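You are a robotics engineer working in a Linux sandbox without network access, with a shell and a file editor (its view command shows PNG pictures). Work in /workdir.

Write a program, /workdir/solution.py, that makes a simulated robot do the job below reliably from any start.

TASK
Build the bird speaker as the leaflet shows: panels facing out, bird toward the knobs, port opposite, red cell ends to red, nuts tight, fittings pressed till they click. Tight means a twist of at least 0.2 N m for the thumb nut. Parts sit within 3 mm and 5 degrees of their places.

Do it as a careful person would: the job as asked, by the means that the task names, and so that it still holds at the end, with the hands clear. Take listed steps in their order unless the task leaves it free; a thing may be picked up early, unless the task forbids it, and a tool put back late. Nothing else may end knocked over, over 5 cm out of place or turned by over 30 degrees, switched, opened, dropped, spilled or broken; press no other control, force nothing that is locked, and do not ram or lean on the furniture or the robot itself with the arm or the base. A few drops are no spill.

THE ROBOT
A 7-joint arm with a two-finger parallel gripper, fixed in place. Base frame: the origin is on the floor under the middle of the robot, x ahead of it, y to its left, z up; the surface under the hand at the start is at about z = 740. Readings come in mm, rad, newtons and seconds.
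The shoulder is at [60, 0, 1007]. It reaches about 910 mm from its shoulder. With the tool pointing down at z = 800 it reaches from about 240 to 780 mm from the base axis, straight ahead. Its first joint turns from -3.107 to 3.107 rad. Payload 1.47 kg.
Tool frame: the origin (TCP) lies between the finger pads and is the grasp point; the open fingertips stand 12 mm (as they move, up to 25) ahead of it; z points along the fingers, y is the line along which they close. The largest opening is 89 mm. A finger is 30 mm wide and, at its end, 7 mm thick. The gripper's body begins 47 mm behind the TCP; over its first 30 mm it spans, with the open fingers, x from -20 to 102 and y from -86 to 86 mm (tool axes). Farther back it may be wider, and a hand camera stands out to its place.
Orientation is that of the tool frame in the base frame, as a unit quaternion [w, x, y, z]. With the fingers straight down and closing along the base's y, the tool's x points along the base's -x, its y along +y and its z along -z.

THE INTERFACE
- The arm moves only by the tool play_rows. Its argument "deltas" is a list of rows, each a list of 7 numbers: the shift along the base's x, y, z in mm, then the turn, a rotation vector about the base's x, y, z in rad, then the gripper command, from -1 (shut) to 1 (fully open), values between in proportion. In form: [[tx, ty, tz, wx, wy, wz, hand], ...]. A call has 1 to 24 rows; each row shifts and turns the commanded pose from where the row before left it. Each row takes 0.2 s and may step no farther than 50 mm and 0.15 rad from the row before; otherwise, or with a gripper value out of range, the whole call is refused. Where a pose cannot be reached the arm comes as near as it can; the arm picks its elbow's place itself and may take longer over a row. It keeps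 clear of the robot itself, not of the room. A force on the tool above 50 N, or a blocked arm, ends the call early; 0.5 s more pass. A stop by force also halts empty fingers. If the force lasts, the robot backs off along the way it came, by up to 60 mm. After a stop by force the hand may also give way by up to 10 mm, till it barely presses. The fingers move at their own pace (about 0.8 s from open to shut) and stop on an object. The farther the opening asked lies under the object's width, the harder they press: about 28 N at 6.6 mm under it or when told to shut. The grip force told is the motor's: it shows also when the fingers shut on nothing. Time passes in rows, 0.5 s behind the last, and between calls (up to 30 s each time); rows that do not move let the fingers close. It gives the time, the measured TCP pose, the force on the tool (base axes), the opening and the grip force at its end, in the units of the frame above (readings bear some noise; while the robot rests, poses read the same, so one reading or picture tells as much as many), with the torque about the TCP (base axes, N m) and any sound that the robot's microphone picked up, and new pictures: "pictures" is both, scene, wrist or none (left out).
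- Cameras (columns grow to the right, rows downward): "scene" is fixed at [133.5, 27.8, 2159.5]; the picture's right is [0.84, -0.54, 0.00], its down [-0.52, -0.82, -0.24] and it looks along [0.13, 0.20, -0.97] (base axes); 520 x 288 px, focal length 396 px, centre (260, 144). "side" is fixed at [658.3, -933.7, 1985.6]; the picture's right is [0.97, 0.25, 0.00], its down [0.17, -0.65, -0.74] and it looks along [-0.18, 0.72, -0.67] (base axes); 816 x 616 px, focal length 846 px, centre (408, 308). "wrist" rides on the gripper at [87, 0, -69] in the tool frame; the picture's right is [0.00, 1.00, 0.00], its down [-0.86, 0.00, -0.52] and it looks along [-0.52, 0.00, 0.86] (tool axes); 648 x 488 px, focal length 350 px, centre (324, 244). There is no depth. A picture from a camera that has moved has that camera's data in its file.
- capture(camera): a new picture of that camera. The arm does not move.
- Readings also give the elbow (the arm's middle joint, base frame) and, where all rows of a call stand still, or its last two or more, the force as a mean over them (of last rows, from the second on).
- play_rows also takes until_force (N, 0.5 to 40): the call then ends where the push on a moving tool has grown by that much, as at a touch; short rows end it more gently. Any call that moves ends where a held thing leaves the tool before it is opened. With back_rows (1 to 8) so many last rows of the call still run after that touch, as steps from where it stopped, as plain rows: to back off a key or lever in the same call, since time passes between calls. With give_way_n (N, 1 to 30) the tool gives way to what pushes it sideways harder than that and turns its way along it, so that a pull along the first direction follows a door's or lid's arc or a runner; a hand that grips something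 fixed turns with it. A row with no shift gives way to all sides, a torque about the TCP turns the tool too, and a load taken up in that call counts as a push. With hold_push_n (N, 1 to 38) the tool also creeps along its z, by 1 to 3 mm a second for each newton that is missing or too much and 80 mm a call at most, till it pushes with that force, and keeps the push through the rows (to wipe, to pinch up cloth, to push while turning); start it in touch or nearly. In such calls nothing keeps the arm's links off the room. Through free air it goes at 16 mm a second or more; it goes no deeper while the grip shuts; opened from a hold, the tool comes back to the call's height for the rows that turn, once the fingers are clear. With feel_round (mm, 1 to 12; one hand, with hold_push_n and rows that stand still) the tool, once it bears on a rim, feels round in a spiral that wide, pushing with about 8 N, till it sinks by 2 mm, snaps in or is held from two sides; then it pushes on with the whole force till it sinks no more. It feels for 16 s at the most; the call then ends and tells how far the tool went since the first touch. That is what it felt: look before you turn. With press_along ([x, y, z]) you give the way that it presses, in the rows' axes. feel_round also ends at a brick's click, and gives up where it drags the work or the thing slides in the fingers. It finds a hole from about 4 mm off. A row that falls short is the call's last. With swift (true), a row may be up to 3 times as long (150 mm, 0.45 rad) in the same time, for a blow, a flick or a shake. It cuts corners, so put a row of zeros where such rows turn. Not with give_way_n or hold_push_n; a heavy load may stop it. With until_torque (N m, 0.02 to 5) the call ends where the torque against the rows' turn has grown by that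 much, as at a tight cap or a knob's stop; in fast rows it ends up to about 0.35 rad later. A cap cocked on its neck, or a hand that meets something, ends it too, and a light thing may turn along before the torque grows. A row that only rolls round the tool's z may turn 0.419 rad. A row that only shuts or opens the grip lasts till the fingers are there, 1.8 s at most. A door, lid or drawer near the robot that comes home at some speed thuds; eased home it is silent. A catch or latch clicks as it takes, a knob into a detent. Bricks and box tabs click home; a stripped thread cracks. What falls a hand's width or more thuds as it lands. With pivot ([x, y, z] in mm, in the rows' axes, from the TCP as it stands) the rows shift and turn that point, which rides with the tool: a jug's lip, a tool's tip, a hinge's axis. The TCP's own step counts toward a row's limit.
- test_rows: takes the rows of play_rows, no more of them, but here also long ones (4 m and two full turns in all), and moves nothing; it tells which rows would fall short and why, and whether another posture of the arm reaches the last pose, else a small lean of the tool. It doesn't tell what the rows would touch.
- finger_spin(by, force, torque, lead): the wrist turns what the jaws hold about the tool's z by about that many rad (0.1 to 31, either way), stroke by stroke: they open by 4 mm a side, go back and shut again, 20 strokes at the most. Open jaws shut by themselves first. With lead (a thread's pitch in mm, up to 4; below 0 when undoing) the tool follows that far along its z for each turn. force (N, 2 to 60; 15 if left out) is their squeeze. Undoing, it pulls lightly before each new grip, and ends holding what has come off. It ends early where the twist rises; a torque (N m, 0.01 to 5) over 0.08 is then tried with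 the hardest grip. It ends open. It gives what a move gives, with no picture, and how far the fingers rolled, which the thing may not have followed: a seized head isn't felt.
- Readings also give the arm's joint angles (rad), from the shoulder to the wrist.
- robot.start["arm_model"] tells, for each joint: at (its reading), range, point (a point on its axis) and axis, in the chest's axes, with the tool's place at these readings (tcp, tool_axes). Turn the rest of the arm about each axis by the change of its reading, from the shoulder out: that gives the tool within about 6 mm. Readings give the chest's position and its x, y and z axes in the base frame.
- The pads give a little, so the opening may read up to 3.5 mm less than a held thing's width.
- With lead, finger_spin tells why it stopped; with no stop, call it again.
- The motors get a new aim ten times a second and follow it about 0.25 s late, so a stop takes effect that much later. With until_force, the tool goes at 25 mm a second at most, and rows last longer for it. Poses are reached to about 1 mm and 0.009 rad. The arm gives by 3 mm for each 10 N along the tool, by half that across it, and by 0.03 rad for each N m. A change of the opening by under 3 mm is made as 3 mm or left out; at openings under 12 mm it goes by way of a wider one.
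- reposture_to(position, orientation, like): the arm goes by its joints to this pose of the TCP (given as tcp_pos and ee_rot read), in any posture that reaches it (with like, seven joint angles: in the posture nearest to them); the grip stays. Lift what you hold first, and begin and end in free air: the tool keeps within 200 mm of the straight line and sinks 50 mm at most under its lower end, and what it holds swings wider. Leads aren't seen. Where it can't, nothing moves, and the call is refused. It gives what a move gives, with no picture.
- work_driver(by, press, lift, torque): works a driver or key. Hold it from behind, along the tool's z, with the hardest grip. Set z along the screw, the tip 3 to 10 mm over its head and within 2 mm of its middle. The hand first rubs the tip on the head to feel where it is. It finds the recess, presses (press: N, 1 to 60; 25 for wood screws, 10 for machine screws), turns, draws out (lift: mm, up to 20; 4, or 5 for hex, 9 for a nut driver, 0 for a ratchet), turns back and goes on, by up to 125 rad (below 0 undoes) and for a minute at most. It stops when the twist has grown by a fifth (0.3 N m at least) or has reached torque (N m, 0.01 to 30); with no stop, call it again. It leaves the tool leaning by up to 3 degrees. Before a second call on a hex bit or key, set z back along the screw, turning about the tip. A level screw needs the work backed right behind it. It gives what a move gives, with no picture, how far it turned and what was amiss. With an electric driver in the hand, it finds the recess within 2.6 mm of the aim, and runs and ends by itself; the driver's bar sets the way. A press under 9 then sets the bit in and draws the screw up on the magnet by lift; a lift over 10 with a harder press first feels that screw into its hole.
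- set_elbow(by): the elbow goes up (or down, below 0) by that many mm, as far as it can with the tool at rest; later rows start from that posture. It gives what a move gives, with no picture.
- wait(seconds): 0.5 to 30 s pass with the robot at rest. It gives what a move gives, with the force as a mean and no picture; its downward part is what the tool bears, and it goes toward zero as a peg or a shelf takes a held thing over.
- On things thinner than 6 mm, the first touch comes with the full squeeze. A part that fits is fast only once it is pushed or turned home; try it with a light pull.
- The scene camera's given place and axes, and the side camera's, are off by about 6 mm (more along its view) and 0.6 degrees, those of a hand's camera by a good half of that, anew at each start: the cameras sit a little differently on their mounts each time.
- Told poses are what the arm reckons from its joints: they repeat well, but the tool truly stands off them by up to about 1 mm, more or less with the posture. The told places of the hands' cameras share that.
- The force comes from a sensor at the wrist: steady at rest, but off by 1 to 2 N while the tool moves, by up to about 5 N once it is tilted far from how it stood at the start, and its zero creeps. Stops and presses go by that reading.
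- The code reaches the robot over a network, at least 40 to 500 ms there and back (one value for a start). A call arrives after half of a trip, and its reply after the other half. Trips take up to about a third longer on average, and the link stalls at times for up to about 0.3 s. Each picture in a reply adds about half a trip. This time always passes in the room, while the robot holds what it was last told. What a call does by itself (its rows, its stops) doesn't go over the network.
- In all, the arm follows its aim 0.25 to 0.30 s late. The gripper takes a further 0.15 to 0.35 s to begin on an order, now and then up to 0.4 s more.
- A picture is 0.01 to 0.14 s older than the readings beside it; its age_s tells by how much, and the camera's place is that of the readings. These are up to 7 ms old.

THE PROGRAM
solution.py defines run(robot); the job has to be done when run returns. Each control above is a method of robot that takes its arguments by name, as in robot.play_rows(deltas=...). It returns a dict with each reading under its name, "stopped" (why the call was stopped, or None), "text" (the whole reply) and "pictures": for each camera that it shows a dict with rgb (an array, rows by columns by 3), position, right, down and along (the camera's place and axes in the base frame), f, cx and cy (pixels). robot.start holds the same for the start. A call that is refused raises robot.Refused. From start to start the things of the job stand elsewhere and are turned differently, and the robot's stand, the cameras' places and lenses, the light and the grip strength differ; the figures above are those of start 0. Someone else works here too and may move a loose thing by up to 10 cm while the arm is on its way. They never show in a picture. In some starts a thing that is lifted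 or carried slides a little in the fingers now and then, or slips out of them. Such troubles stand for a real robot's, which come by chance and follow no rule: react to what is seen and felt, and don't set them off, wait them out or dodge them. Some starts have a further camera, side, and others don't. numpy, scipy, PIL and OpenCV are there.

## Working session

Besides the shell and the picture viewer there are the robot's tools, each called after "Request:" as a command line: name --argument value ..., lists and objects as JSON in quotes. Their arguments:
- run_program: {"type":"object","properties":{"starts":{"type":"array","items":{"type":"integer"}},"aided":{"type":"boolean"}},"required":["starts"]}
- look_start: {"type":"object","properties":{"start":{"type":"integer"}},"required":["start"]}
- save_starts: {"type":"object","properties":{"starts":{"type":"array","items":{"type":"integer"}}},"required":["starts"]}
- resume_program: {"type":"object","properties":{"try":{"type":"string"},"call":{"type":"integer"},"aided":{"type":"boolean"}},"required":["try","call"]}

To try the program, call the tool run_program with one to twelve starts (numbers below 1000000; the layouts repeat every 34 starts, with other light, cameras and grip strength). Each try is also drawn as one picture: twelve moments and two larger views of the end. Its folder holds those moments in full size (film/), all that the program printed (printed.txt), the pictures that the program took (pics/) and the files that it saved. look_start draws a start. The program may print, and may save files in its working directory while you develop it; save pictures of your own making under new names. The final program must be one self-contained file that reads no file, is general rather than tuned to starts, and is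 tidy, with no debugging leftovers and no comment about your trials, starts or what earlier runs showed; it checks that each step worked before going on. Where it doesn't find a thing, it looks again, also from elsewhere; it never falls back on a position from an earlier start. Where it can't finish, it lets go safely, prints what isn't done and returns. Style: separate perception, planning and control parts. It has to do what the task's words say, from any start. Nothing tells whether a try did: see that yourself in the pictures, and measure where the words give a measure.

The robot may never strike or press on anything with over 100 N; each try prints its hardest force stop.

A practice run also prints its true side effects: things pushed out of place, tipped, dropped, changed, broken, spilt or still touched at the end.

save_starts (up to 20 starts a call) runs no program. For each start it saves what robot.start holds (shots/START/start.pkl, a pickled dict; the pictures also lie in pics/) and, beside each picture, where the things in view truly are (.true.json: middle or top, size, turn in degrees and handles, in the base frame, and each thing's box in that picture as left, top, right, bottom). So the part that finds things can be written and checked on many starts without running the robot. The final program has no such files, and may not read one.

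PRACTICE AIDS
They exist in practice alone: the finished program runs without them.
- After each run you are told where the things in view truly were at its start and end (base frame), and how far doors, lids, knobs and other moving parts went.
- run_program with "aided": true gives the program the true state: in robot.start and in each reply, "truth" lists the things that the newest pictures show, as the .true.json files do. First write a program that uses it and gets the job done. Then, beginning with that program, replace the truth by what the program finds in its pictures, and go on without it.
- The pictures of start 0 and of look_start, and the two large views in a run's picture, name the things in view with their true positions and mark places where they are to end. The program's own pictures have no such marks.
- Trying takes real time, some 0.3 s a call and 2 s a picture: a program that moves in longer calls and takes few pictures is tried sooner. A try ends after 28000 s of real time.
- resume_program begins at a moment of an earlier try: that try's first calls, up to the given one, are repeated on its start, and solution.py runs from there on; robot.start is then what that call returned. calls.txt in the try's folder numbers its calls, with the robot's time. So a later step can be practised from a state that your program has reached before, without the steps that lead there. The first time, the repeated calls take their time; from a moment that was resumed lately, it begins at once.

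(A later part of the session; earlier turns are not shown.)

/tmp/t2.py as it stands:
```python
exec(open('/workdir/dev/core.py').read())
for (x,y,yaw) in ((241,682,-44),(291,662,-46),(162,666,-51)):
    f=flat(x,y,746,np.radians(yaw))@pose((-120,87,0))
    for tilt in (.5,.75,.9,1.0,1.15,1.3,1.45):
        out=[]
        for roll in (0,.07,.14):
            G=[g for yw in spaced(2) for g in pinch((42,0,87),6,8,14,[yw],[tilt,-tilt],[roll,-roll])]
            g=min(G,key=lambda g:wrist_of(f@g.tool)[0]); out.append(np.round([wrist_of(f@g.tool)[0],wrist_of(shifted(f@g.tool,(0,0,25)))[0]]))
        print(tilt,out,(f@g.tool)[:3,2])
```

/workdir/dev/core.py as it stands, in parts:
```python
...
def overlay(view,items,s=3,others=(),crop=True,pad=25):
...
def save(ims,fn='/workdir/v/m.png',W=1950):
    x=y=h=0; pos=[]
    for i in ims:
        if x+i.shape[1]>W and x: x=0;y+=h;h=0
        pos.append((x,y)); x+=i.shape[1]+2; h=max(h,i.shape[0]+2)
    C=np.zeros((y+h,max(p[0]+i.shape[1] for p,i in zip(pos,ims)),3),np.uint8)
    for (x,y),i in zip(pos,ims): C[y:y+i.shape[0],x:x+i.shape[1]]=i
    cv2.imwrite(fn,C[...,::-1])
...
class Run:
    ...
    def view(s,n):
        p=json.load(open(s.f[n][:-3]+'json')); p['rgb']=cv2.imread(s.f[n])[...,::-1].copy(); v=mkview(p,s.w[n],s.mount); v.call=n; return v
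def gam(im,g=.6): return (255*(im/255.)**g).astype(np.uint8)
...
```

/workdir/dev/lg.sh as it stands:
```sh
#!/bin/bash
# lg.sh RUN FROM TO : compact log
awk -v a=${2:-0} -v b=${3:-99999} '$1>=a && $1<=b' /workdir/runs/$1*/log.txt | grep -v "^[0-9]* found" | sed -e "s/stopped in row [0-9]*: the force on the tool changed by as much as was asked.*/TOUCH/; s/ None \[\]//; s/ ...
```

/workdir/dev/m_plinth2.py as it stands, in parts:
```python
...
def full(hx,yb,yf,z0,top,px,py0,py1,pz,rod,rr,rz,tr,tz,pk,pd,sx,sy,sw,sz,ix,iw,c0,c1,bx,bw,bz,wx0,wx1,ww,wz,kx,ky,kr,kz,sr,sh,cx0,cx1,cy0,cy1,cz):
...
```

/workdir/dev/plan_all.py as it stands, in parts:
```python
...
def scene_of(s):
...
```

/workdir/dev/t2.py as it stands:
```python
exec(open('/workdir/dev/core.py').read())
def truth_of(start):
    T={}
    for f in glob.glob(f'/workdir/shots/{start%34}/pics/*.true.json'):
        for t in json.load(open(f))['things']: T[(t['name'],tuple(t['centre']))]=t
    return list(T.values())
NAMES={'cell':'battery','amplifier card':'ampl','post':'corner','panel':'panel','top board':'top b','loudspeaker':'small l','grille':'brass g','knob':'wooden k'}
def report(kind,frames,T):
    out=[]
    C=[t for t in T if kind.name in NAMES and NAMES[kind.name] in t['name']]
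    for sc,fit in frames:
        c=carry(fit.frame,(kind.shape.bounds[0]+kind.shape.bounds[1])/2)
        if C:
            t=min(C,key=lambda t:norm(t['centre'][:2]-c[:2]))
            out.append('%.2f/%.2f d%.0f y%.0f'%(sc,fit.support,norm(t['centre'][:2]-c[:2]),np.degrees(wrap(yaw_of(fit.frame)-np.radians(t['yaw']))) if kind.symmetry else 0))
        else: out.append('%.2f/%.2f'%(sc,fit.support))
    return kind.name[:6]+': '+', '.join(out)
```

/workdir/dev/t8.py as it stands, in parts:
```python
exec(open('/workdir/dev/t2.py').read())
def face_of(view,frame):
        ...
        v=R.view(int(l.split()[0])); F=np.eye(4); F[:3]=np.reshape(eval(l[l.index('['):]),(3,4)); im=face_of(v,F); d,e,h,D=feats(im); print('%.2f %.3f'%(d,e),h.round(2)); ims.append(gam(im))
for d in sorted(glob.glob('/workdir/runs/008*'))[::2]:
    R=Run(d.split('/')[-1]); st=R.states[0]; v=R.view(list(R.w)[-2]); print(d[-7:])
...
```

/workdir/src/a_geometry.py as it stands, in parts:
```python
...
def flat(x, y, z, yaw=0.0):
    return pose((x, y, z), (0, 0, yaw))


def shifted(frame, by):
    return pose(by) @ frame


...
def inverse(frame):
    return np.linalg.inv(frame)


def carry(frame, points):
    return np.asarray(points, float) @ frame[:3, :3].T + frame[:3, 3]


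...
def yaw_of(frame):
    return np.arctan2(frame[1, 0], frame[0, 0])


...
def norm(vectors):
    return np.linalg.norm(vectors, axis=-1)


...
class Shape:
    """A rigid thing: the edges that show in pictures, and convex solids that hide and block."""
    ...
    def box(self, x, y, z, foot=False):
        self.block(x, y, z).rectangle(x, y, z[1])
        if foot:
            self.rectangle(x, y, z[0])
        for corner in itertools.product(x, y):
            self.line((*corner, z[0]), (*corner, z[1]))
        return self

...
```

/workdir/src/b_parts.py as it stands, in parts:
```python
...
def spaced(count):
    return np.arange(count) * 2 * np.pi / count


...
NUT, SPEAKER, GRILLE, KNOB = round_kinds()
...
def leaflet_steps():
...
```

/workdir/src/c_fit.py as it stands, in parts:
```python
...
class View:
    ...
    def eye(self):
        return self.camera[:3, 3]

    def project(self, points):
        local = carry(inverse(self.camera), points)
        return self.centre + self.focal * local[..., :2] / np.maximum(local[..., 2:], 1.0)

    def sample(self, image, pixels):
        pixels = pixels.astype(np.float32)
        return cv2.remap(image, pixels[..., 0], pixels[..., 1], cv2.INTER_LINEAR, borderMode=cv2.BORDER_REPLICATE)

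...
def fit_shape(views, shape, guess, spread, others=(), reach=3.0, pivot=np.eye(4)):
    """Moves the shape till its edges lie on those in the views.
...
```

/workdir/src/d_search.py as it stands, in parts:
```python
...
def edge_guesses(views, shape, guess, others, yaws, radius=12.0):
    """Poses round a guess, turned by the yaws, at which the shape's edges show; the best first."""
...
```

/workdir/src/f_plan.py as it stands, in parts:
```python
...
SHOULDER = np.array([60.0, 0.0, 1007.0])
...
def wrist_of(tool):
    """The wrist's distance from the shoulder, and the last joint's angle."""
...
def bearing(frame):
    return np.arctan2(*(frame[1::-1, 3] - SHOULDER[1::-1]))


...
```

View /workdir/v/leaf.png

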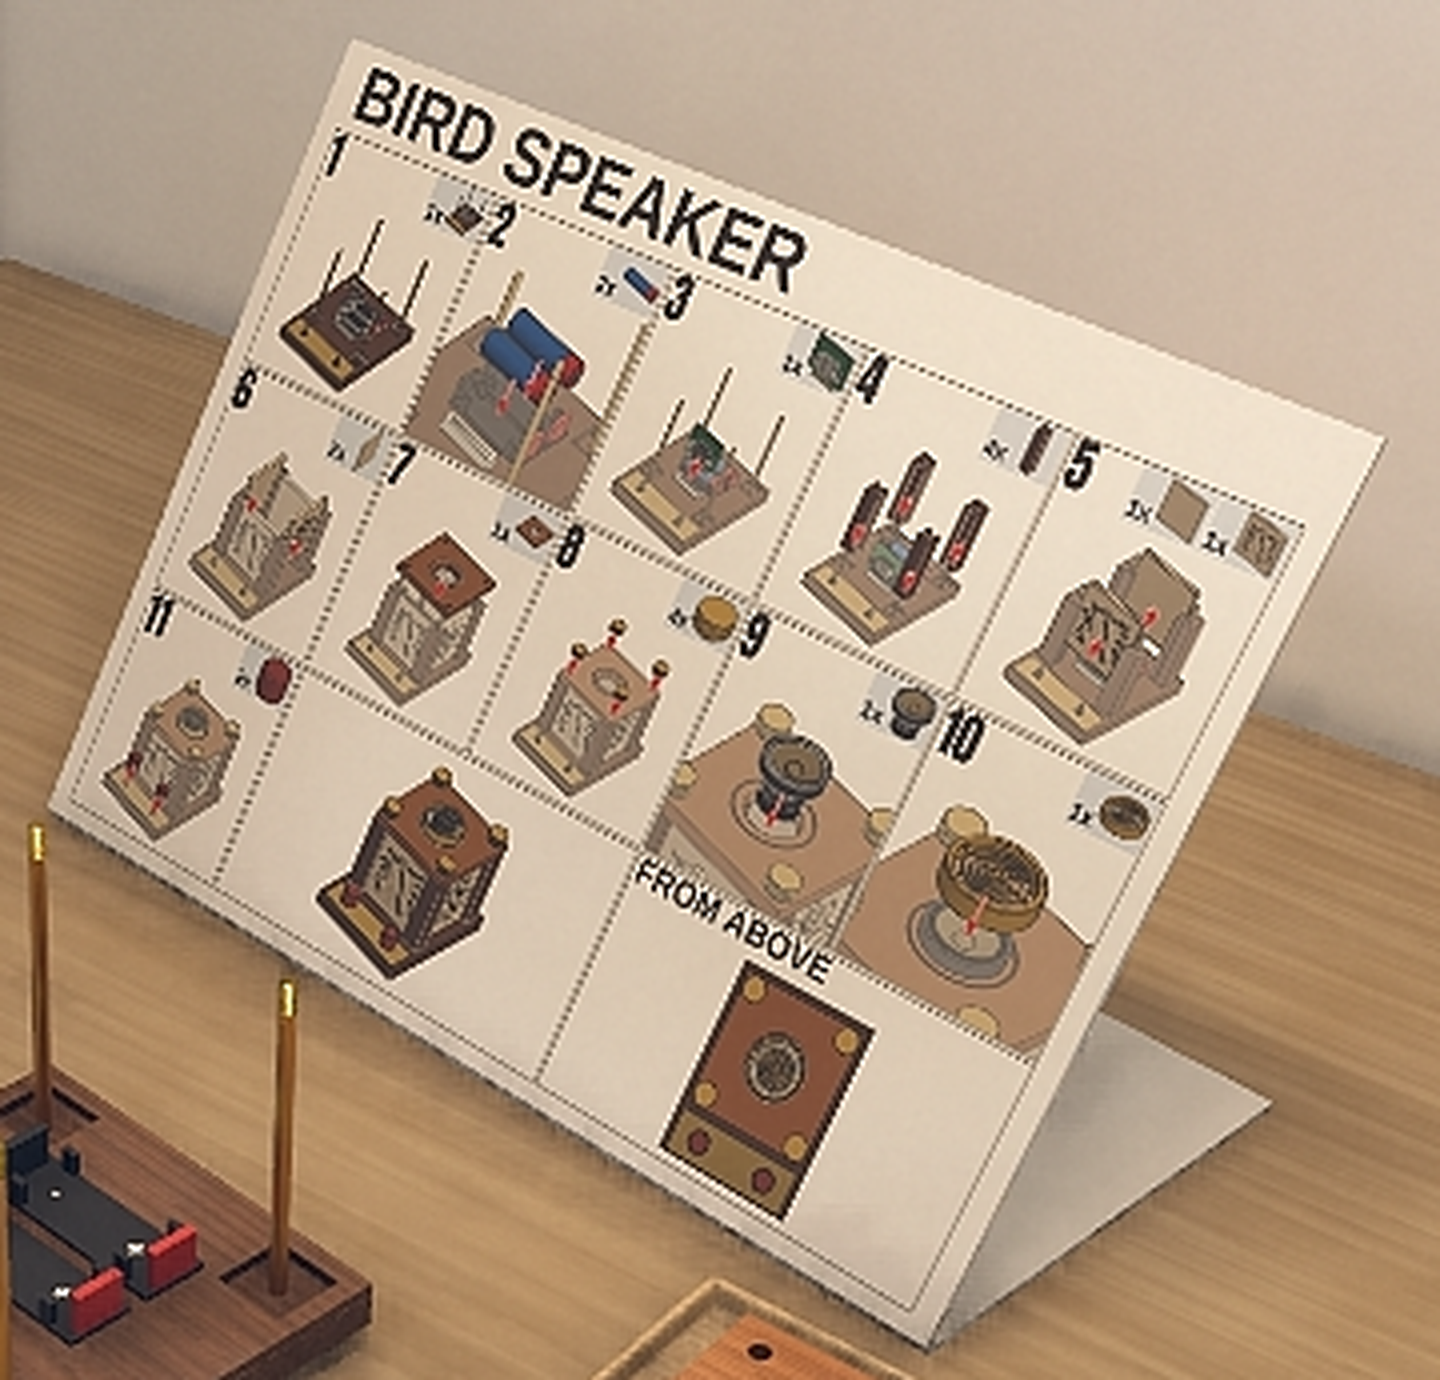

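```bash
cd /workdir; W=230 dev/lg.sh 013 | grep -v "push\|relax" | tail -120; ls runs/013_start0 | grep -v "^o_" ; cat shots/0/pics/000_side.true.json | head -c 2500
```

```text
228 spot 0.78 [-1.6 0.1 -0.0 | 5 0 -6] cost 0.10 0.00
232 grip 7.90 28.30 [0.1 0. 0. ] [0.2 -0.0 0.5 | 1 2 -1]
233 lift True 7.90 [ 0.1 0. -0.8]
234 held 0.86 [0.0 0.1 -0.6 | -0 -1 1]
234 plinth 0.71 [-0.3 -0.3 -0.2 | 0 0 -1]
235 held 0.86 [0.0 0.1 -0.7 | -0 -0 2]
235 plinth 0.70 [0.2 0.3 -0.2 | 0 0 -1]
239 aimed [-0.4 0.1 96.9 | 1 4 4] [0. 0. 0.] [-0.01 0.07 0.01] c0
241 down [-0.1 0.4 -0.2 | 1 4 4] [0.1 0.2 2.8] [-0.09 0.09 0.02] c0
244 press [-0.6 1.1 -0.2 | 5 6 1] [ 0. -1.2 9.5] [-0.36 0.11 0.03] c0
249 plinth 0.67 [-0.2 0.1 -0.2 | 0 0 2]
249 seated 0.81 [-0.0 0.0 0.2 | -1 -1 3]
249 ===== 10 rosette panel t 540.80
250 spot 0.85 [0.5 0.6 -0.0 | 2 -0 -1] cost 1.09 0.75
254 grip 7.90 27.80 [ 0. -0.1 -0.1] [-0.1 -0.5 -0.3 | -1 1 1]
255 lift True 7.90 [ 0. -0.2 -0.3]
257 held 0.80 [0.4 0.0 0.2 | -1 2 2]
257 plinth 0.67 [0.4 -0.2 -0.0 | 0 -0 3]
258 held 0.75 [0.5 0.0 0.2 | -1 6 2]
258 plinth 0.64 [-0.3 -0.0 -0.1 | 0 -0 0]
264 aimed [-0.4 -0.4 97.7 | 0 1 0] [0. 0. 0.] [-0.06 -0.01 0.03] c0
266 down [-0.4 -0.1 -0.1 | 0 1 0] [-0.2 -0.3 1.2] [-0.03 -0.04 0.04] c0 TOUCH
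270 press [-0.3 -0.2 -0.3 | -0 -3 0] [-1.3 -1.7 8.1] [0.02 -0.04 0.06] c0
275 plinth 0.63 [-0.0 0.4 -0.2 | -0 -0 -1]
275 seated 0.81 [0.0 0.0 0.5 | -2 1 2]
275 ===== 11 top board t 584.60
276 spot 0.79 [-1.0 -0.2 -0.2 | 0 -0 -3] cost 0.06 0.00
280 grip 50.80 27.10 [-0.5 -0.3 0.1] [0.5 0.5 -0.6 | -1 2 -1]
281 lift True 50.80 [-0.2 -0.1 -1.1]
282 held 0.85 [-0.3 0.3 0.4 | 0 3 -1]
282 plinth 0.78 [-0.5 -0.0 -0.1 | 0 -0 -2]
283 held 0.84 [-0.3 0.3 0.4 | 1 3 -1]
283 plinth 0.77 [-0.0 0.0 -0.1 | 0 -0 0]
287 aimed [0.0 -0.1 21.0 | -0 -2 -1] [0. 0. 0.] [0.0 0.06 0.02] c0
288 down [0.1 -0.3 -0.2 | -0 -2 -1] [-0.2 -0.3 1.2] [0.06 0.04 0.01] c0 TOUCH
291 press [-0.3 -0.1 -0.2 | -1 -6 2] [-0.2 -0.3 6.8] [-0.01 0.05 0.01] c0
295 plinth 0.70 [0.3 -0.1 0.0 | 0 -0 1]
295 seated 0.86 [0.2 0.0 -0.7 | 1 -3 -3]
295 ===== 12 thumb nut t 617.00
296 spot 0.52 [-0.0 -0.7 0.0 | -0 -0 -0] cost 1.02 0.00
300 grip 25.60 27.90 [-0.8 -0.1 0.2] [-0.1 0.2 0.2 | -2 1 0]
301 lift True 25.60 [-0.8 0. -0.5]
302 held 0.56 [-0.2 -0.1 -0.3 | 0 -2 -0]
302 plinth 0.70 [0.3 0.1 -0.6 | 0 -0 -2]
303 held 0.59 [-0.1 -0.0 -0.3 | 0 -2 -0]
303 plinth 0.71 [0.2 0.0 -0.7 | 0 -0 0]
306 aimed [0.0 -0.1 11.4 | 2 -3 -5] [0. 0. 0.] [0.0 0.01 0.03] c0
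307 down [-0.5 -0.6 5.7 | 2 -3 -5] [ 0.1 -0.4 0.5] [-0.01 0.0 0.02] c0 TOUCH
309 press [-0.5 -0.6 5.7 | 2 -3 -5] [ 1.4 -2.6 4.3] [-0.01 0.06 0.04] c0
311 spin [-0.3 -0.6 4.9 | 23 3 -2630] [ 0.2 -0.1 0.4] [0.02 0.04 0.01] c0 None ['fingers rolled: 18.326' 'strokes: 7']
312 spin [0.3 -0.8 3.6 | 18 -12 -2634] [0.1 0.1 0.4] [-0.01 0.02 0.01] c0 None ['fingers rolled: 15.708' 'strokes: 6']
313 spin [-0.2 -0.6 2.5 | -7 -15 595] [0.1 0. 0.3] [0.0 0.02 0.01] c0 the twist at the wrist rose to the torque asked for ['fingers rolled: 3.7' 'strokes: 4' 'stopped: the twist at the wrist rose to the torque asked for']
314 spin [-0.5 -0.6 1.7 | -3 -13 -412] [0.1 0.3 0.7] [-0.04 0.04 0.0] c0 the twist at the wrist rose to the torque asked for ['fingers rolled: 3.944' 'strokes: 6' 'stopped: the twist at the wrist rose to the torque asked for']
315 spin [-0.4 -0.6 1.7 | -3 -13 -461] [-0. 0. 0.3] [0.0 0.01 0.01] c0 the twist at the wrist rose to the torque asked for ['fingers rolled: 0.017' 'strokes: 2' 'stopped: the twist at the wrist rose to the torque asked for']
317 plinth 0.72 [-0.3 -0.4 -0.4 | 0 -0 2]
317 seated 0.45 [-0.2 -0.1 0.5 | 1 -3 0]
317 ===== 13 thumb nut t 864.50
318 spot 0.49 [-0.8 -0.6 0.0 | -0 -0 -0] cost 1.01 0.00
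322 grip 25.60 27.70 [ 0.1 -0.1 0. ] [0.1 -0.2 -0.3 | 2 -1 -2]
323 lift True 25.60 [ 0. 0.2 -0.3]
324 held 0.70 [0.3 -0.0 0.3 | 0 -3 0]
324 plinth 0.70 [0.1 0.2 -0.8 | 0 -0 -4]
325 held 0.70 [0.5 0.1 0.3 | 0 -5 0]
325 plinth 0.69 [0.1 0.2 -0.8 | 0 -0 -0]
327 aimed [0.1 0.3 10.9 | -1 -5 1] [0. 0. 0.] [-0.03 0.0 0.01] c0
328 down [0.3 -0.3 8.2 | -1 -5 1] [-0.1 0. -0.2] [-0.03 -0.01 0.01] c0 TOUCH
332 press [-0.4 -0.3 5.5 | 0 1 1] [-0.8 -1.4 4.8] [-0.04 0.01 -0.01] c0
335 spin [-0.3 -0.1 3.7 | 17 2 -2627] [0. 0. 0.4] [-0.03 0.0 0.01] c0 None ['fingers rolled: 18.326' 'strokes: 7']
336 spin [0.1 -0.1 2.2 | 21 -15 -2632] [0.1 0.2 0.1] [-0.05 0.02 0.0] c0 None ['fingers rolled: 15.708' 'strokes: 6']
337 spin [-0.1 -0.3 1.8 | -5 -4 601] [ 0.3 0.1 -0.1] [-0.04 0.05 0.01] c0 the twist at the wrist rose to the torque asked for ['fingers rolled: 3.7' 'strokes: 4' 'stopped: the twist at the wrist rose to the torque asked for']
338 spin [0.3 -0.2 1.3 | -7 -8 498] [-0.1 0. -0.1] [-0.03 -0.01 0.0] c0 the twist at the wrist rose to the torque asked for ['fingers rolled: 3.194' 'strokes: 4' 'stopped: the twist at the wrist rose to the torque asked for']
339 spin [0.8 -0.1 1.3 | -9 -9 485] [ 0.1 0.2 -0.3] [-0.04 0.02 0.01] c0 the twist at the wrist rose to the torque asked for ['fingers rolled: 0.017' 'strokes: 2' 'stopped: the twist at the wrist rose to the torque asked for']
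341 plinth 0.66 [0.4 -0.7 -0.3 | 0 -0 0]
341 seated 0.74 [-0.1 -0.0 0.9 | -0 -2 -0]
341 ===== 14 thumb nut t 1093.00
342 spot 0.53 [-0.7 -1.0 0.0 | -0 -0 0] cost 0.99 0.00
346 grip 25.60 27.60 [0. 0.2 0.2] [-0.0 -0.4 0.2 | 1 -2 2]
347 lift True 25.60 [ 0.2 0.3 -0.6]
348 held 0.73 [-0.3 -0.0 -0.3 | 0 1 -0]
348 plinth 0.66 [-0.3 -0.3 -0.3 | 0 0 -3]
349 held 0.65 [-0.3 -0.1 -0.4 | 0 1 0]
349 plinth 0.61 [-0.4 0.1 -0.4 | 0 -0 -1]
350 aimed [0.0 -0.2 11.2 | 2 1 1] [0. 0. 0.] [-0.04 0.03 0.0] c0
351 down [0.0 -0.2 9.0 | 2 1 1] [-0.2 -0.7 0.2] [0.0 0.03 0.01] c0 TOUCH
355 press [-0.8 0.2 5.3 | 3 2 1] [-1.7 -3.5 4.3] [-0.13 0.15 0.01] c0
357 spin [-1.3 0.0 1.1 | -7 -17 3138] [-0.1 0. 0.3] [-0.05 0.02 0.01] c0 None ['fingers rolled: 18.85' 'strokes: 7']
358 spin [-1.1 -0.2 -2.2 | -8 9 3122] [-0.2 0.1 0.5] [-0.07 0.0 0.0] c0 None ['fingers rolled: 15.708' 'strokes: 6']
362 plinth 0.73 [1.0 -0.1 -0.3 | -0 -0 2]
362 seated 0.56 [-0.1 -0.1 -1.1 | 0 -1 -0]
362 ===== 15 thumb nut t 1261.70
364 spot 0.54 [-1.1 -1.0 -0.0 | -0 -0 0] cost 0.95 0.00
370 grip 25.60 27.50 [-0.2 0. 0.5] [-0.5 -0.1 -1.1 | 2 -0 -6]
371 lift True 25.60 [-0.2 -0.2 -0.4]
372 held 0.72 [-0.0 0.0 1.0 | -0 -0 0]
372 plinth 0.67 [-0.3 0.1 -0.2 | -0 -0 2]
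373 held 0.67 [0.1 -0.0 0.9 | 0 -0 0]
373 plinth 0.70 [0.0 0.1 -0.1 | -0 0 -1]
374 aimed [0.1 -0.3 10.8 | -0 -6 3] [0. 0. 0.] [-0.08 0.03 0.0] c0
375 down [-0.3 -0.5 7.8 | -0 -6 3] [0. 0.1 0. ] [-0.11 0.03 0.01] c0 TOUCH
380 press [-0.4 -1.1 5.6 | -4 -9 1] [ 1.4 -1.6 5. ] [-0.2 0.03 0.03] c0
384 spin [-0.2 -1.0 1.8 | 16 12 -2624] [-0.1 0.1 0.1] [-0.1 0.02 -0.01] c0 None ['fingers rolled: 18.326' 'strokes: 7']
385 spin [0.3 -0.8 -0.9 | 20 -10 -2626] [-0.1 -0.1 0.2] [-0.08 0.02 0.0] c0 None ['fingers rolled: 15.708' 'strokes: 6']
387 plinth 0.68 [-0.5 0.2 -0.3 | -0 0 1]
387 seated 0.58 [0.0 -0.1 -0.6 | 1 -0 -0]
387 ===== 16 loudspeaker t 1425.10
389 spot 0.81 [-0.6 -0.8 -0.2 | 0 -0 0] cost 1.76 0.00
395 grip 52.70 28.10 [0.1 0. 0.1] [-0.3 0.1 -0.3 | -0 2 -5]
396 lift True 52.70 [ 0.1 -0.2 -1.4]
397 held 0.73 [-0.3 0.0 0.2 | -0 6 -0]
397 plinth 0.63 [0.1 0.2 -0.3 | 0 0 0]
398 held 0.70 [-0.2 -0.0 0.2 | -0 5 0]
398 plinth 0.66 [0.2 -0.2 -0.5 | 0 0 -0]
403 aimed [0.5 -0.1 29.6 | 2 -1 -1] [0. 0. 0.] [-0.06 -0.02 0.02] c0
404 down [-0.2 -0.3 -1.2 | -0 -0 -3] [ 0.2 -0.1 1.4] [-0.1 -0.01 0.0] c0
416 press [1.2 0.1 -2.0 | 2 -23 -3] [-0.8 -0.5 35.7] [-0.17 0.19 -0.18] c0
422 plinth 0.65 [-0.1 0.1 -0.3 | 0 -0 -0]
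422 seated 0.78 [0.0 -0.1 -0.9 | 1 0 0]
422 ===== 17 grille t 1476.90
423 spot 0.73 [-0.9 -1.1 -0.0 | -0 -0 -0] cost 1.22 0.00
425 Traceback (most recent call last): File "solution.py" line 1505 in run try: b.run() ~~~~~^^ File "solution.py" line 1438 in run self.do(step) ~~~~~~~^^^^^^ File "solution.py" line 1423 in do goal = self.fetch(part twins(step.k
calls.txt
film
film.png
log.txt
pics
printed.txt
replies.txt
solution.py
states.pkl
widths.pkl
{"time_s": 0.0, "things": [{"name": "speaker plinth", "centre": [351.0, 387.0, 809.0], "size": [154.0, 201.0, 139.0], "yaw": 163.0, "tilt": 0, "foot_top_z": [740.0, 879.0], "box": [364, 248, 472, 354]}, {"name": "corner post", "centre": [12.0, 581.0, 796.0], "size": [26.0, 26.0, 100.0], "yaw": -45.0, "tilt": 0, "foot_top_z": [746.0, 846.0], "box": [290, 199, 308, 241]}, {"name": "corner post", "centre": [91.0, 584.0, 796.0], "size": [26.0, 26.0, 100.0], "yaw": -154.0, "tilt": 0, "foot_top_z": [746.0, 846.0], "box": [325, 208, 339, 243]}, {"name": "corner post", "centre": [152.0, 522.0, 796.0], "size": [26.0, 26.0, 100.0], "yaw": 104.0, "tilt": 0, "foot_top_z": [746.0, 846.0], "box": [342, 223, 352, 265]}, {"name": "corner post", "centre": [140.0, 454.0, 796.0], "size": [26.0, 26.0, 100.0], "yaw": -45.0, "tilt": 0, "foot_top_z": [746.0, 846.0], "box": [325, 239, 343, 283]}, {"name": "bird panel", "centre": [104.0, 631.0, 793.0], "size": [97.0, 14.0, 94.0], "yaw": -45.0, "tilt": 5, "foot_top_z": [745.0, 841.0], "box": [332, 193, 345, 224]}, {"name": "port panel", "centre": [193.0, 550.0, 793.0], "size": [97.0, 12.0, 94.0], "yaw": -45.0, "tilt": 0, "foot_top_z": [746.0, 840.0], "box": [369, 246, 382, 268]}, {"name": "rosette panel", "centre": [167.0, 695.0, 793.0], "size": [97.0, 13.0, 94.0], "yaw": -45.0, "tilt": 0, "foot_top_z":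 [746.0, 840.0]}, {"name": "rosette panel", "centre": [252.0, 610.0, 793.0], "size": [97.0, 13.0, 94.0], "yaw": -45.0, "tilt": 0, "foot_top_z": [746.0, 840.0], "box": [390, 209, 414, 256]}, {"name": "top board", "centre": [599.0, 236.0, 761.0], "size": [138.0, 138.0, 10.0], "yaw": -52.0, "tilt": 0, "foot_top_z": [756.0, 766.0], "box": [476, 345, 572, 415]}, {"name": "small loudspeaker", "centre": [700.0, 169.0, 764.0], "size": [53.0, 53.0, 36.0], "yaw": -52.0, "tilt": 0, "foot_top_z": [746.0, 782.0], "box": [557, 396, 586, 425]}, {"name": "brass grille", "centre": [643.0, 122.0, 752.0], "size": [60.0, 60.0, 13.0], "yaw": -52.0, "tilt": 0, "foot_top_z": [746.0, 759.0], "box": [521, 415, 553, 444]}, {"name": "amplifier card", "centre": [484.0, 200.0, 771.0], "size": [60.0, 12.0, 51.0], "yaw": -52.0, "tilt": 2, "foot_top_z": [746.0, 797.0], "box": [455, 358, 473, 394]}, {"name": "battery cell", "centre": [548.0, 144.0, 755.0], "size": [65.0, 18.0, 18.0], "yaw": -52.0, "tilt": 3, "foot_top_z": [745.0, 765.0], "box": [477, 395, 501, 425]}, {"name": "wooden knob", "centre": [594.0, 75.0, 754.0], "size": [24.0, 24.0, 17.0], "yaw": -52.0, "t
```

```bash
cd /workdir; grep -n "panel view\|spot" runs/013_start0/log.txt | cut -c1-150 | head -12; python3 dev/ov.py 013 228 250 -s .72 -r -g 1.3; grep "finger_spin" runs/013_start0/replies.txt | sed -n 3p | cut -c1-900
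```

```text
2:177 panel view [0.709, 0.705, -0.002, 168.616, -0.705, 0.709, -0.002, 697.35, -0.0, 0.002, 1.0, 747.012]
3:178 panel view [0.712, 0.702, -0.035, 199.008, -0.702, 0.711, -0.035, 553.515, 0.0, 0.049, 0.999, 746.839]
4:179 panel view [0.709, 0.706, -0.001, 255.679, -0.706, 0.709, -0.001, 610.669, -0.0, 0.001, 1.0, 746.668]
5:180 panel view [0.707, 0.705, -0.057, 111.737, -0.708, 0.704, -0.057, 632.959, -0.0, 0.081, 0.997, 746.932]
6:181 spot 0.72 [-1.6 -0.7 0.0 | -3 -0 -7] cost 0.40 0.00
24:201 spot 0.52 [-2.0 0.9 -0.0 | -5 -0 8] cost 0.18 0.00
42:228 spot 0.78 [-1.6 0.1 -0.0 | 5 0 -6] cost 0.10 0.00
61:250 spot 0.85 [0.5 0.6 -0.0 | 2 -0 -1] cost 1.09 0.75
81:276 spot 0.79 [-1.0 -0.2 -0.2 | 0 -0 -3] cost 0.06 0.00
99:296 spot 0.52 [-0.0 -0.7 0.0 | -0 -0 -0] cost 1.02 0.00
120:318 spot 0.49 [-0.8 -0.6 0.0 | -0 -0 -0] cost 1.01 0.00
144:342 spot 0.53 [-0.7 -1.0 0.0 | -0 -0 0] cost 0.99 0.00
313 finger_spin {'by': 31.0, 'force': 15, 'torque': 0.3, 'lead': 1.0}  -> t: 804.6 | tcp_pos: [417.1, 394.8, 902.3] | ee_rot: [-0.004, 0.793, 0.609, 0.008] | force: [0.0, 0.0, 0.4] | mean force: [-0.02, -0.07, 0.34] | moment: [0.0, 0.02, 0.01] | width: 38.0 | grip_force: 0.1 | joint angles: [0.426, 0.283, 0.443, 1.911, -0.141, 0.962, -0.377] | elbow: [166.9, 73.0, 1275.0] | chest position: [0.0, 0.1, 1006.9] | chest axes: [[1.0, 0.0, 0.0], [0.0, 1.0, 0.0], [0.0, 0.0, 1.0]] | fingers rolled: 3.7 | strokes: 4 | stopped: the twist at the wrist rose to the torque asked for [('speaker p', 353.0, 382.0, 809.0, 161.0, 0), ('corner po', 274.0, 326.0, 809.0, -19.0, 0), ('corner po', 380.0, 289.0, 809.0, 71.0, 0), ('corner po', 310.0, 432.0, 809.0, -109.0, 0), ('corner po', 416.0, 395.0, 809.0, 161.0, 0), ('bird pane', 364.0, 417.0, 811.0, 161.0, 0), ('port pane', 326.0, 306.0, 811.0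, -19.0, 0), (
```

View /workdir/v/m.png

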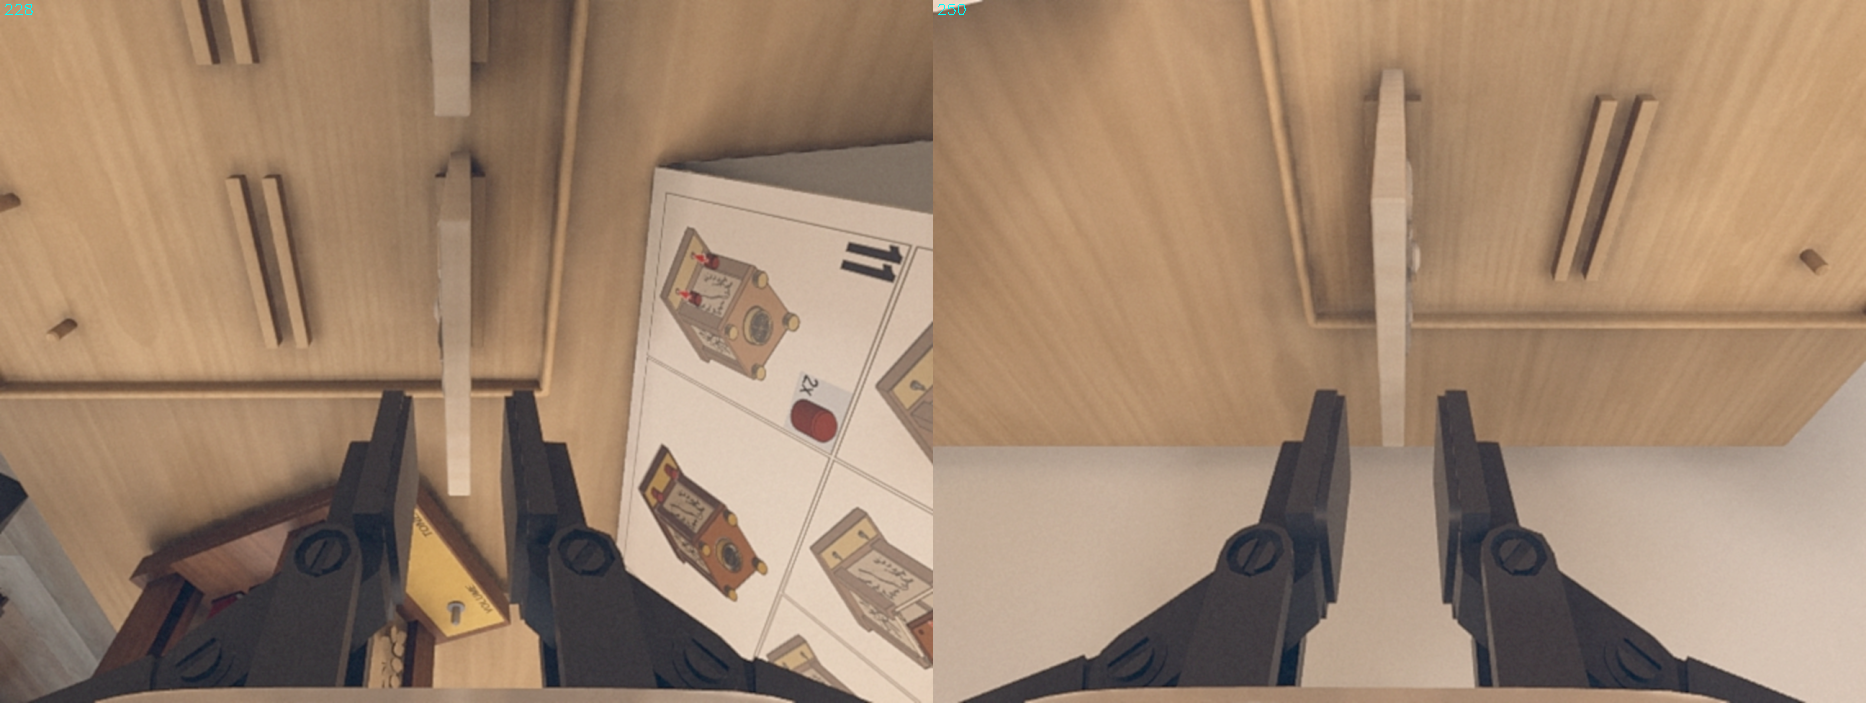

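```bash
cd /workdir; cat > dev/t9.py <<'E'
exec(open('/workdir/dev/core.py').read())
from scipy.optimize import minimize
R=Run('013'); st=R.states[0]; b=st['bench']
def slot(L,g,w,h):
    s=Shape(2)
    for a in (-1,1): s.box((-L/2,L/2),sorted((a*g/2,a*(g/2+w))),(0,h),foot=True)
    return s
ims=[]
for ns,(x,y) in (((228,250,201),(198.5,553)),((228,250),(110,632))):
    V=[R.view(n) for n in ns]; F=flat(x,y,b+6,-np.pi/4)
    res=[]
    for L in (70,76,80,84,90):
      for g in (8.6,9.2,10):
        for w in (5,6):
          for h in (6,8,10,12):
            f=fit_shape(V,slot(L,g,w,h),F,[4,3,.3,1e-4,1e-4,.03],reach=4); res.append((f.support,L,g,w,h,f.frame))
    res.sort(key=lambda r:-r[0])
    for r in res[:5]: print('%.2f'%r[0],r[1:5],r[5][:3,3])
    ims+=[gam(overlay(v,[(slot(*res[0][1:5]),res[0][5])],s=3)) for v in V[:2]]
save([i for i in ims if i.shape[0]<900])
E
python3 dev/t9.py
```

```text
0.55 (76, 9.2, 6, 6) [197.735 556.095 746.817]
0.55 (70, 9.2, 6, 6) [198.997 554.87  746.812]
0.55 (80, 9.2, 6, 6) [197.322 556.499 746.827]
0.54 (70, 9.2, 6, 8) [199.056 555.148 746.573]
0.54 (76, 8.6, 6, 6) [197.514 556.154 746.783]
0.72 (76, 8.6, 6, 6) [110.334 635.338 746.814]
0.71 (70, 8.6, 6, 6) [112.431 633.248 746.821]
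0.70 (76, 9.2, 6, 6) [110.325 635.333 746.725]
0.69 (70, 9.2, 6, 6) [112.434 633.237 746.739]
0.65 (84, 8.6, 6, 6) [109.734 635.919 746.79 ]
```

View /workdir/v/m.png

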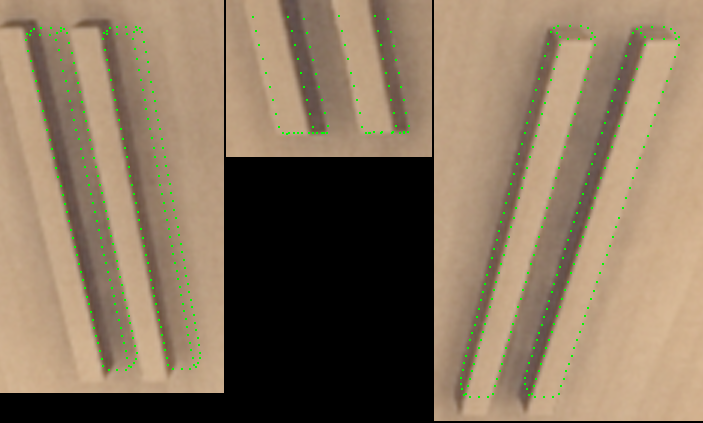

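```bash
cd /workdir; cat > dev/t9.py <<'E'
exec(open('/workdir/dev/core.py').read())
R=Run('013'); st=R.states[0]; b=st['bench']
def slot(L,g,w,h):
    s=Shape(2)
    for a in (-1,1): s.box((-L/2,L/2),sorted((a*g/2,a*(g/2+w))),(0,h),foot=True)
    return s
ims=[]
for ns,(x,y) in (((228,),(196,551)),((250,),(109,632))):
    V=[R.view(n) for n in ns]; F=flat(x,y,b+6,-np.pi/4)
    res=[]
    for L in (76,80,84):
      for g in (8.6,9.2,10):
        for w in (5,6):
          for h in (6,8,10):
            sh=slot(L,g,w,h)
            f=fit_shape(V,sh,edge_guesses(V,sh,F,[],[0],8)[0],[2,2,.3,1e-4,1e-4,.03],reach=2); res.append((f.support,L,g,w,h,f.frame))
    res.sort(key=lambda r:-r[0])
    for r in res[:5]: print('%.2f'%r[0],r[1:5],r[5][:3,3])
    ims+=[gam(overlay(v,[(slot(*res[0][1:5]),res[0][5])],s=4)) for v in V[:2]]
save([i for i in ims if i.shape[0]<900])
print([(t['face'],t['frame'][:3,3]) for t in st['loose'] if t['kind']=='panel'])
E
python3 dev/t9.py
```

```text
0.84 (80, 8.6, 6, 8) [194.167 551.863 746.697]
0.83 (80, 8.6, 6, 6) [193.9   551.244 746.796]
0.82 (76, 8.6, 6, 8) [192.766 553.28  746.712]
0.81 (76, 8.6, 6, 6) [192.422 552.702 746.78 ]
0.81 (80, 9.2, 6, 6) [193.912 551.234 746.701]
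0.82 (80, 8.6, 6, 8) [109.594 637.06  746.726]
0.80 (76, 8.6, 6, 8) [110.978 635.683 746.715]
0.79 (80, 8.6, 6, 6) [108.712 637.017 746.801]
0.77 (80, 9.2, 6, 6) [108.703 637.069 746.722]
0.76 (80, 9.2, 6, 8) [109.399 636.982 746.659]
[('', array([168.616, 697.35 , 747.012])), ('', array([199.008, 553.515, 746.839])), ('', array([255.679, 610.669, 746.668])), ('', array([111.737, 632.959, 746.932]))]
```

View /workdir/v/m.png

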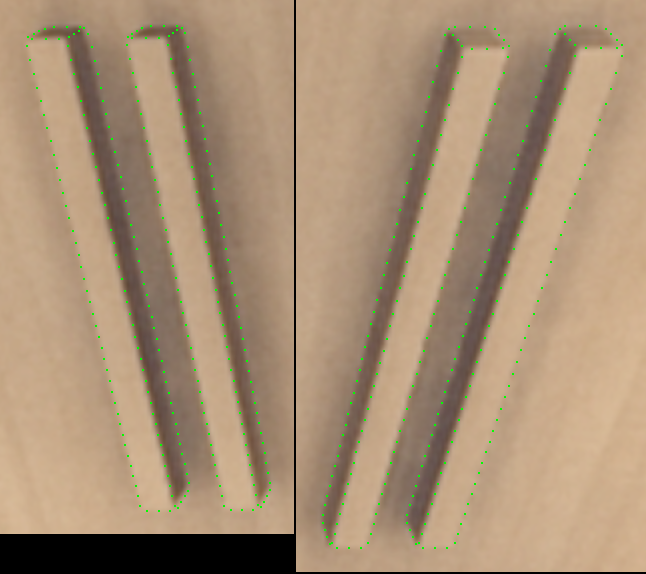

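```bash
cd /workdir; cat > dev/t10.py <<'E'
exec(open('/workdir/dev/t2.py').read())
def read_panel(view, frame):
    radius, angle = np.meshgrid(np.arange(4.0, 35, 2), spaced(96))
    disc = np.dstack([radius * np.cos(angle), np.full(radius.shape, -5.5), 47 + radius * np.sin(angle)])
    readings = []
    for x, z in itertools.product(np.arange(-4, 4.1, 1), np.arange(-8, 8.1, 1)):
        light = np.log(view.sample(view.smooth, view.project(carry(frame, disc + (x, 0, z)))).mean(axis=2) + 8)
        waves = np.square(np.abs(np.fft.rfft(light[:, 4:], axis=0)) / len(light)).mean(axis=1)
        readings.append((np.sqrt(waves[3:].sum()), np.median(light[:, 11:]) - np.median(light[:, :7]), (waves[8]+waves[16]) / waves[3:].sum()))
    return np.min(readings,axis=0)[0], *np.max(readings, axis=0)[1:]
R=Run('013'); 
for l in open(R.d+'/log.txt'):
    if 'panel view' in l:
        v=R.view(int(l.split()[0])); F=np.eye(4); F[:3]=np.reshape(eval(l[l.index('['):]),(3,4)); print(np.round(read_panel(v,F),3))
for d in sorted(glob.glob('/workdir/runs/008*')):
    R=Run(d.split('/')[-1]); st=R.states[0]; print(d[-7:],end=' ')
    T=truth_of(int(d.split('start')[1])); back=[]
    for t in T:
        if 'panel' in t['name']:
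            F=min((x['frame'] for x in st['loose'] if x['kind']=='panel'),key=lambda f:norm(f[:2,3]-t['centre'][:2]))
            if F[:2,1]@(F[:2,3]-SHOULDER[:2])<0: F=F@flat(0,0,0,np.pi)
            v=R.view(list(R.w)[-2]); print(t['name'][:4],'%.3f %.2f %.2f'%read_panel(v,F),end=' | ')
            Fb=F@flat(0,0,0,np.pi)
            for n in list(R.w)[-3:]:
                v=R.view(n); e=carry(inverse(Fb),v.eye)
                if e[1]<-50: back.append('%.3f(%d)'%(read_panel(v,Fb)[0],e[1]))
    print(*back)
print([ (s,[t['yaw'] for t in truth_of(s) if 'panel' in t['name']][:1]) for s in range(20)])
E
python3 dev/t10.py; grep -h " grip \| lift" runs/00[9]*/log.txt runs/01[012]*/log.txt | cut -c1-60 | head -30
```

```text
[0.08  0.065 0.532]
[0.041 1.141 0.05 ]
[0.08  0.074 0.468]
[ 0.076 -0.047  0.136]
start19 bird 0.056 0.11 0.11 | port 0.052 0.92 0.06 | rose 0.054 0.06 0.60 | rose 0.063 0.11 0.47 | 0.008(-96) 0.008(-72)
_start2 bird 0.050 -0.07 0.09 | port 0.052 0.96 0.06 | rose 0.057 0.06 0.56 | rose 0.069 0.07 0.55 | 0.007(-91) 0.008(-80)
_start3 bird 0.047 0.01 0.11 | port 0.092 0.82 0.08 | rose 0.047 0.01 0.11 | rose 0.056 0.02 0.52 | 0.009(-147) 0.013(-136) 0.009(-147) 0.014(-51)
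start34 bird 0.070 0.01 0.11 | port 0.060 0.92 0.08 | rose 0.059 0.09 0.56 | rose 0.059 0.09 0.46 | 0.007(-74) 0.009(-76)
start39 bird 0.060 0.06 0.12 | port 0.063 0.97 0.06 | rose 0.064 0.03 0.54 | rose 0.070 0.07 0.47 | 0.009(-100) 0.011(-91)
start46 bird 0.071 0.18 0.13 | port 0.057 0.90 0.06 | rose 0.061 0.05 0.51 | rose 0.071 0.08 0.45 | 0.003(-82) 0.010(-82)
_start7 bird 0.045 -0.00 0.11 | port 0.051 0.97 0.05 | rose 0.055 0.03 0.48 | rose 0.054 0.07 0.45 | 0.008(-102) 0.010(-73)
_start9 bird 0.077 0.15 0.12 | port 0.056 1.05 0.04 | rose 0.077 0.15 0.12 | rose 0.067 0.06 0.57 | 
[(0, [-45.0]), (1, [-43.0]), (2, [-44.0]), (3, [-42.0]), (4, [-45.0]), (5, [-51.0]), (6, [-49.0]), (7, [-46.0]), (8, [-43.0]), (9, [-45.0]), (10, [-48.0]), (11, [-43.0]), (12, [-43.0]), (13, [-48.0]), (14, [-44.0]), (15, [-45.0]), (16, [-48.0]), (17, [-42.0]), (18, [-45.0]), (19, [-44.0])]
27 grip 18.00 28.10 [0.  0.  0.5] [-0.4 -0.2 0.7 | -1 -0 -1]
28 lift True 18.00 [-0.3  0.1 -0.2]
42 Traceback (most recent call last):   File "solution.py", 
18 Traceback (most recent call last):   File "solution.py", 
26 grip 18.00 27.60 [0.3 0.3 0.5] [-0.8 0.1 0.2 | 4 -0 -2]
27 lift True 18.00 [-0.3 -0.2  0.1]
47 grip 18.00 28.20 [0.1 0.4 0.4] [0.1 0.5 -0.2 | 3 -3 -1]
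48 lift True 18.00 [ 0.  -0.1  0. ]
66 grip 1.60 23.90 [-0.2  0.2  0.4] [-0.3 0.4 0.0 | 7 -0 0]
67 lift True 1.60 [ 0.2 -0.1 -0.2]
94 grip 25.90 27.90 [0.1 0.  0.5] [-0.3 0.4 0.2 | 5 -1 2]
95 lift True 25.90 [ 0.1 -0.2  0. ]
119 grip 25.90 27.70 [-0.2 -0.1  0.3] [0.1 -0.4 -0.2 | 1 -1 
120 lift True 25.90 [ 0.2 -0.2  0.3]
140 grip 25.90 27.40 [ 0.1 -0.1  0.5] [0.8 0.8 0.5 | 1 5 3]
141 lift True 25.90 [ 0.   0.1 -0.3]
158 grip 25.90 27.30 [0.3 0.1 0.8] [-0.2 0.6 0.0 | -4 1 -7]
159 lift True 25.90 [ 0.3 -0.2  0.1]
189 grip 7.90 28.00 [-0.1 -0.4  0.5] [-0.4 0.1 0.1 | 5 1 5]
190 lift True 7.90 [ 0.  -0.1  0.1]
```

```bash
cd /workdir; cat > /tmp/a.py <<'E'
__name__='x'
exec(open('/workdir/dev/plan_all.py').read())
for s in range(20):
    S=scene_of(s); P=S.plinth.frame
    out=[]
    for st in leaflet_steps()[12:16]:
        t=P@st.seat@NUT.grips[0].tool; out.append('%.0f'%wrist_of(shifted(t,11*Z))[0])
    print(s,'r %.0f'%norm(P[:2,3]-SHOULDER[:2]),'bear %.2f'%bearing(P),'yaw %.0f'%np.degrees(yaw_of(P)),out, end=' || ' if s%2==0 else '\n')
E
python3 /tmp/a.py; (python3 dev/plan_all.py 0 > /tmp/p0 &  python3 dev/plan_all.py 1 > /tmp/p1; wait); sort -n /tmp/p0 /tmp/p1
```

```text
0 r 462 bear 0.91 yaw 163 ['483', '449', '349', '390'] || 1 r 466 bear 1.14 yaw -53 ['403', '349', '445', '490']
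2 r 654 bear 0.90 yaw -57 ['567', '530', '635', '667'] || 3 r 436 bear 1.19 yaw 95 ['374', '461', '419', '323']
4 r 520 bear 1.14 yaw -100 ['511', '407', '436', '535'] || 5 r 621 bear 1.05 yaw -59 ['549', '492', '590', '639']
6 r 570 bear 0.83 yaw 155 ['585', '556', '451', '486'] || 7 r 627 bear 0.93 yaw 60 ['527', '633', '621', '513']
8 r 527 bear 0.86 yaw -158 ['548', '458', '405', '503'] || 9 r 486 bear 1.04 yaw -144 ['507', '415', '369', '469']
10 r 573 bear 0.86 yaw -116 ['561', '456', '486', '587'] || 11 r 567 bear 1.03 yaw -37 ['469', '457', '564', '574']
12 r 405 bear 0.91 yaw 134 ['410', '423', '324', '308'] || 13 r 517 bear 1.05 yaw 132 ['504', '534', '436', '401']
14 r 520 bear 1.13 yaw 116 ['482', '544', '467', '395'] || 15 r 549 bear 1.07 yaw -61 ['485', '424', '518', '571']
16 r 588 bear 0.87 yaw -148 ['602', '503', '467', '572'] || 17 r 510 bear 1.14 yaw -62 ['455', '386', '474', '534']
18 r 577 bear 1.08 yaw 128 ['555', '595', '501', '454'] || 19 r 490 bear 0.79 yaw 152 ['508', '480', '377', '411']
0 c 3 11 k 1 P 0 0 0 1 pan 0 0 0 1t0.2 b 0 n 1 1 1 1 s 2 g 1 kn 1t0.2 1t0.2 13s
1 c 3 11 k 0 P 0 0 0 0 pan 0 0 0 2t0.2 b 0 n 1 1 1 1 s 2 g 1 kn 1t0.2 1t0.2 17s
2 c 3 11 k 1 P 0 0 2t0.4 1t0.2 pan por!!! R2t0.5 R5t0.8 R9t2.1 b 0 n 1 1 3 thu!!! s 3t0.3 g 1 kn 1t0.2 2t0.2 15s
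3 c 3 11 k 0 P 0 0 0 1 pan 0 1 0 3t0.2 b 0 n 1 1 1 1 s 2 g 1 kn 1t0.2 1t0.2 15s
4 c 3 11 k 1 P 0 0 1t0.2 3t0.2 pan 0 2t0.2 2t0.2 R3t0.8 b 0 n 1 1 1 1 s 2 g 1 kn 1t0.2 1t0.2 17s
5 c 3 11 k 0 P 0 0 2t0.2 1t0.2 pan 1 3t0.2 3t0.2 R3t0.8 b 0 n 1 1 1 3 s 2 g 1 kn 1t0.2 1t0.2 17s
6 c 3 11 k 1 P 0 0 0 3t0.2 pan 0 1t0.2 2t0.2 R3t1.0 b 0 n 1 1 1 1 s 3t0.5 g 2 kn 13 1t0.1 18s
7 c 3 11 k 0 P 0 1t0.2 1t0.2 0 pan 1t0.2 R2t0.5 R6t1.2 R9t2.1 b 0 n 1 3 2 1 s 4t0.5 g 2t0.1 kn 1t0.2 2t0.2 15s
8 c 3 11 k 0 P 0 0 0 2 pan 0 0 1t0.2 R2t0.5 b 0 n 1 1 1 1 s 2t0.1 g 1 kn 1t0.2 1t0.2 14s
9 c 3 11 k 0 P 0 0 0 0 pan 0 0 0 3t0.2 b 0 n 1 1 1 1 s 2 g 1 kn 1t0.2 1t0.2 14s
10 c 3 11 k 0 P 0 0 0 0 pan 0 2t0.2 R2t0.5 R4t1.0 b 0 n 1 1 1 1 s 3t0.3 g 1 kn 1t0.2 1t0.2 15s
11 c 3 11 k 1 P 0 0 0 0 pan 0 1 1t0.2 R2t0.5 b 0 n 1 1 1 1 s 2 g 1 kn 2t0.2 3t0.3 18s
12 c 3 11 k 0 P 0 0 0 0 pan 0 0 0 1t0.2 b 0 n 1 1 1 1 s 2 g 1 kn 1t0.2 1t0.2 13s
13 c 3 11 k 0 P 0 0 0 0 pan 0 1t0.2 0 3t0.2 b 0 n 1 1 1 1 s 2 g 1 kn 2 3 17s
14 c 3 11 k 0 P 0 1 1 1 pan 0 2t0.2 3t0.2 R3t0.8 b 0 n 1 1 1 1 s 2 g 1 kn 1t0.2 11t0.1 17s
15 c 3 11 k 1 P 0 0 1t0.2 7t0.8 pan 0 3t0.2 R2t0.5 R4t1.0 b 0 n 1 1 1 1 s 2 g 1 kn 1t0.2 1t0.2 17s
16 c 3 11 k 0 P 0 0 0 0 pan 0 1 1t0.2 R2t0.5 b 0 n 1 1 1 1 s 2t0.1 g 1 kn 1t0.2 1t0.2 14s
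17 c 3 11 k 0 P 0 0 0 1 pan 0 1t0.2 1t0.2 R2t0.5 b 0 n 1 1 1 1 s 2 g 1 kn 1t0.2 1t0.2 16s
18 c 3 11 k 0 P 0 0 1t0.2 2t0.2 pan 0 3t0.2 R2t0.5 R4t1.0 b 0 n 1 1 1 1 s 2 g 1 kn 2 14 16s
19 c 3 11 k 1 P 0 0 0 0 pan 0 0 0 0 b 0 n 1 1 1 1 s 2t0.1 g 1 kn 1t0.1 1t0.2 13s
```

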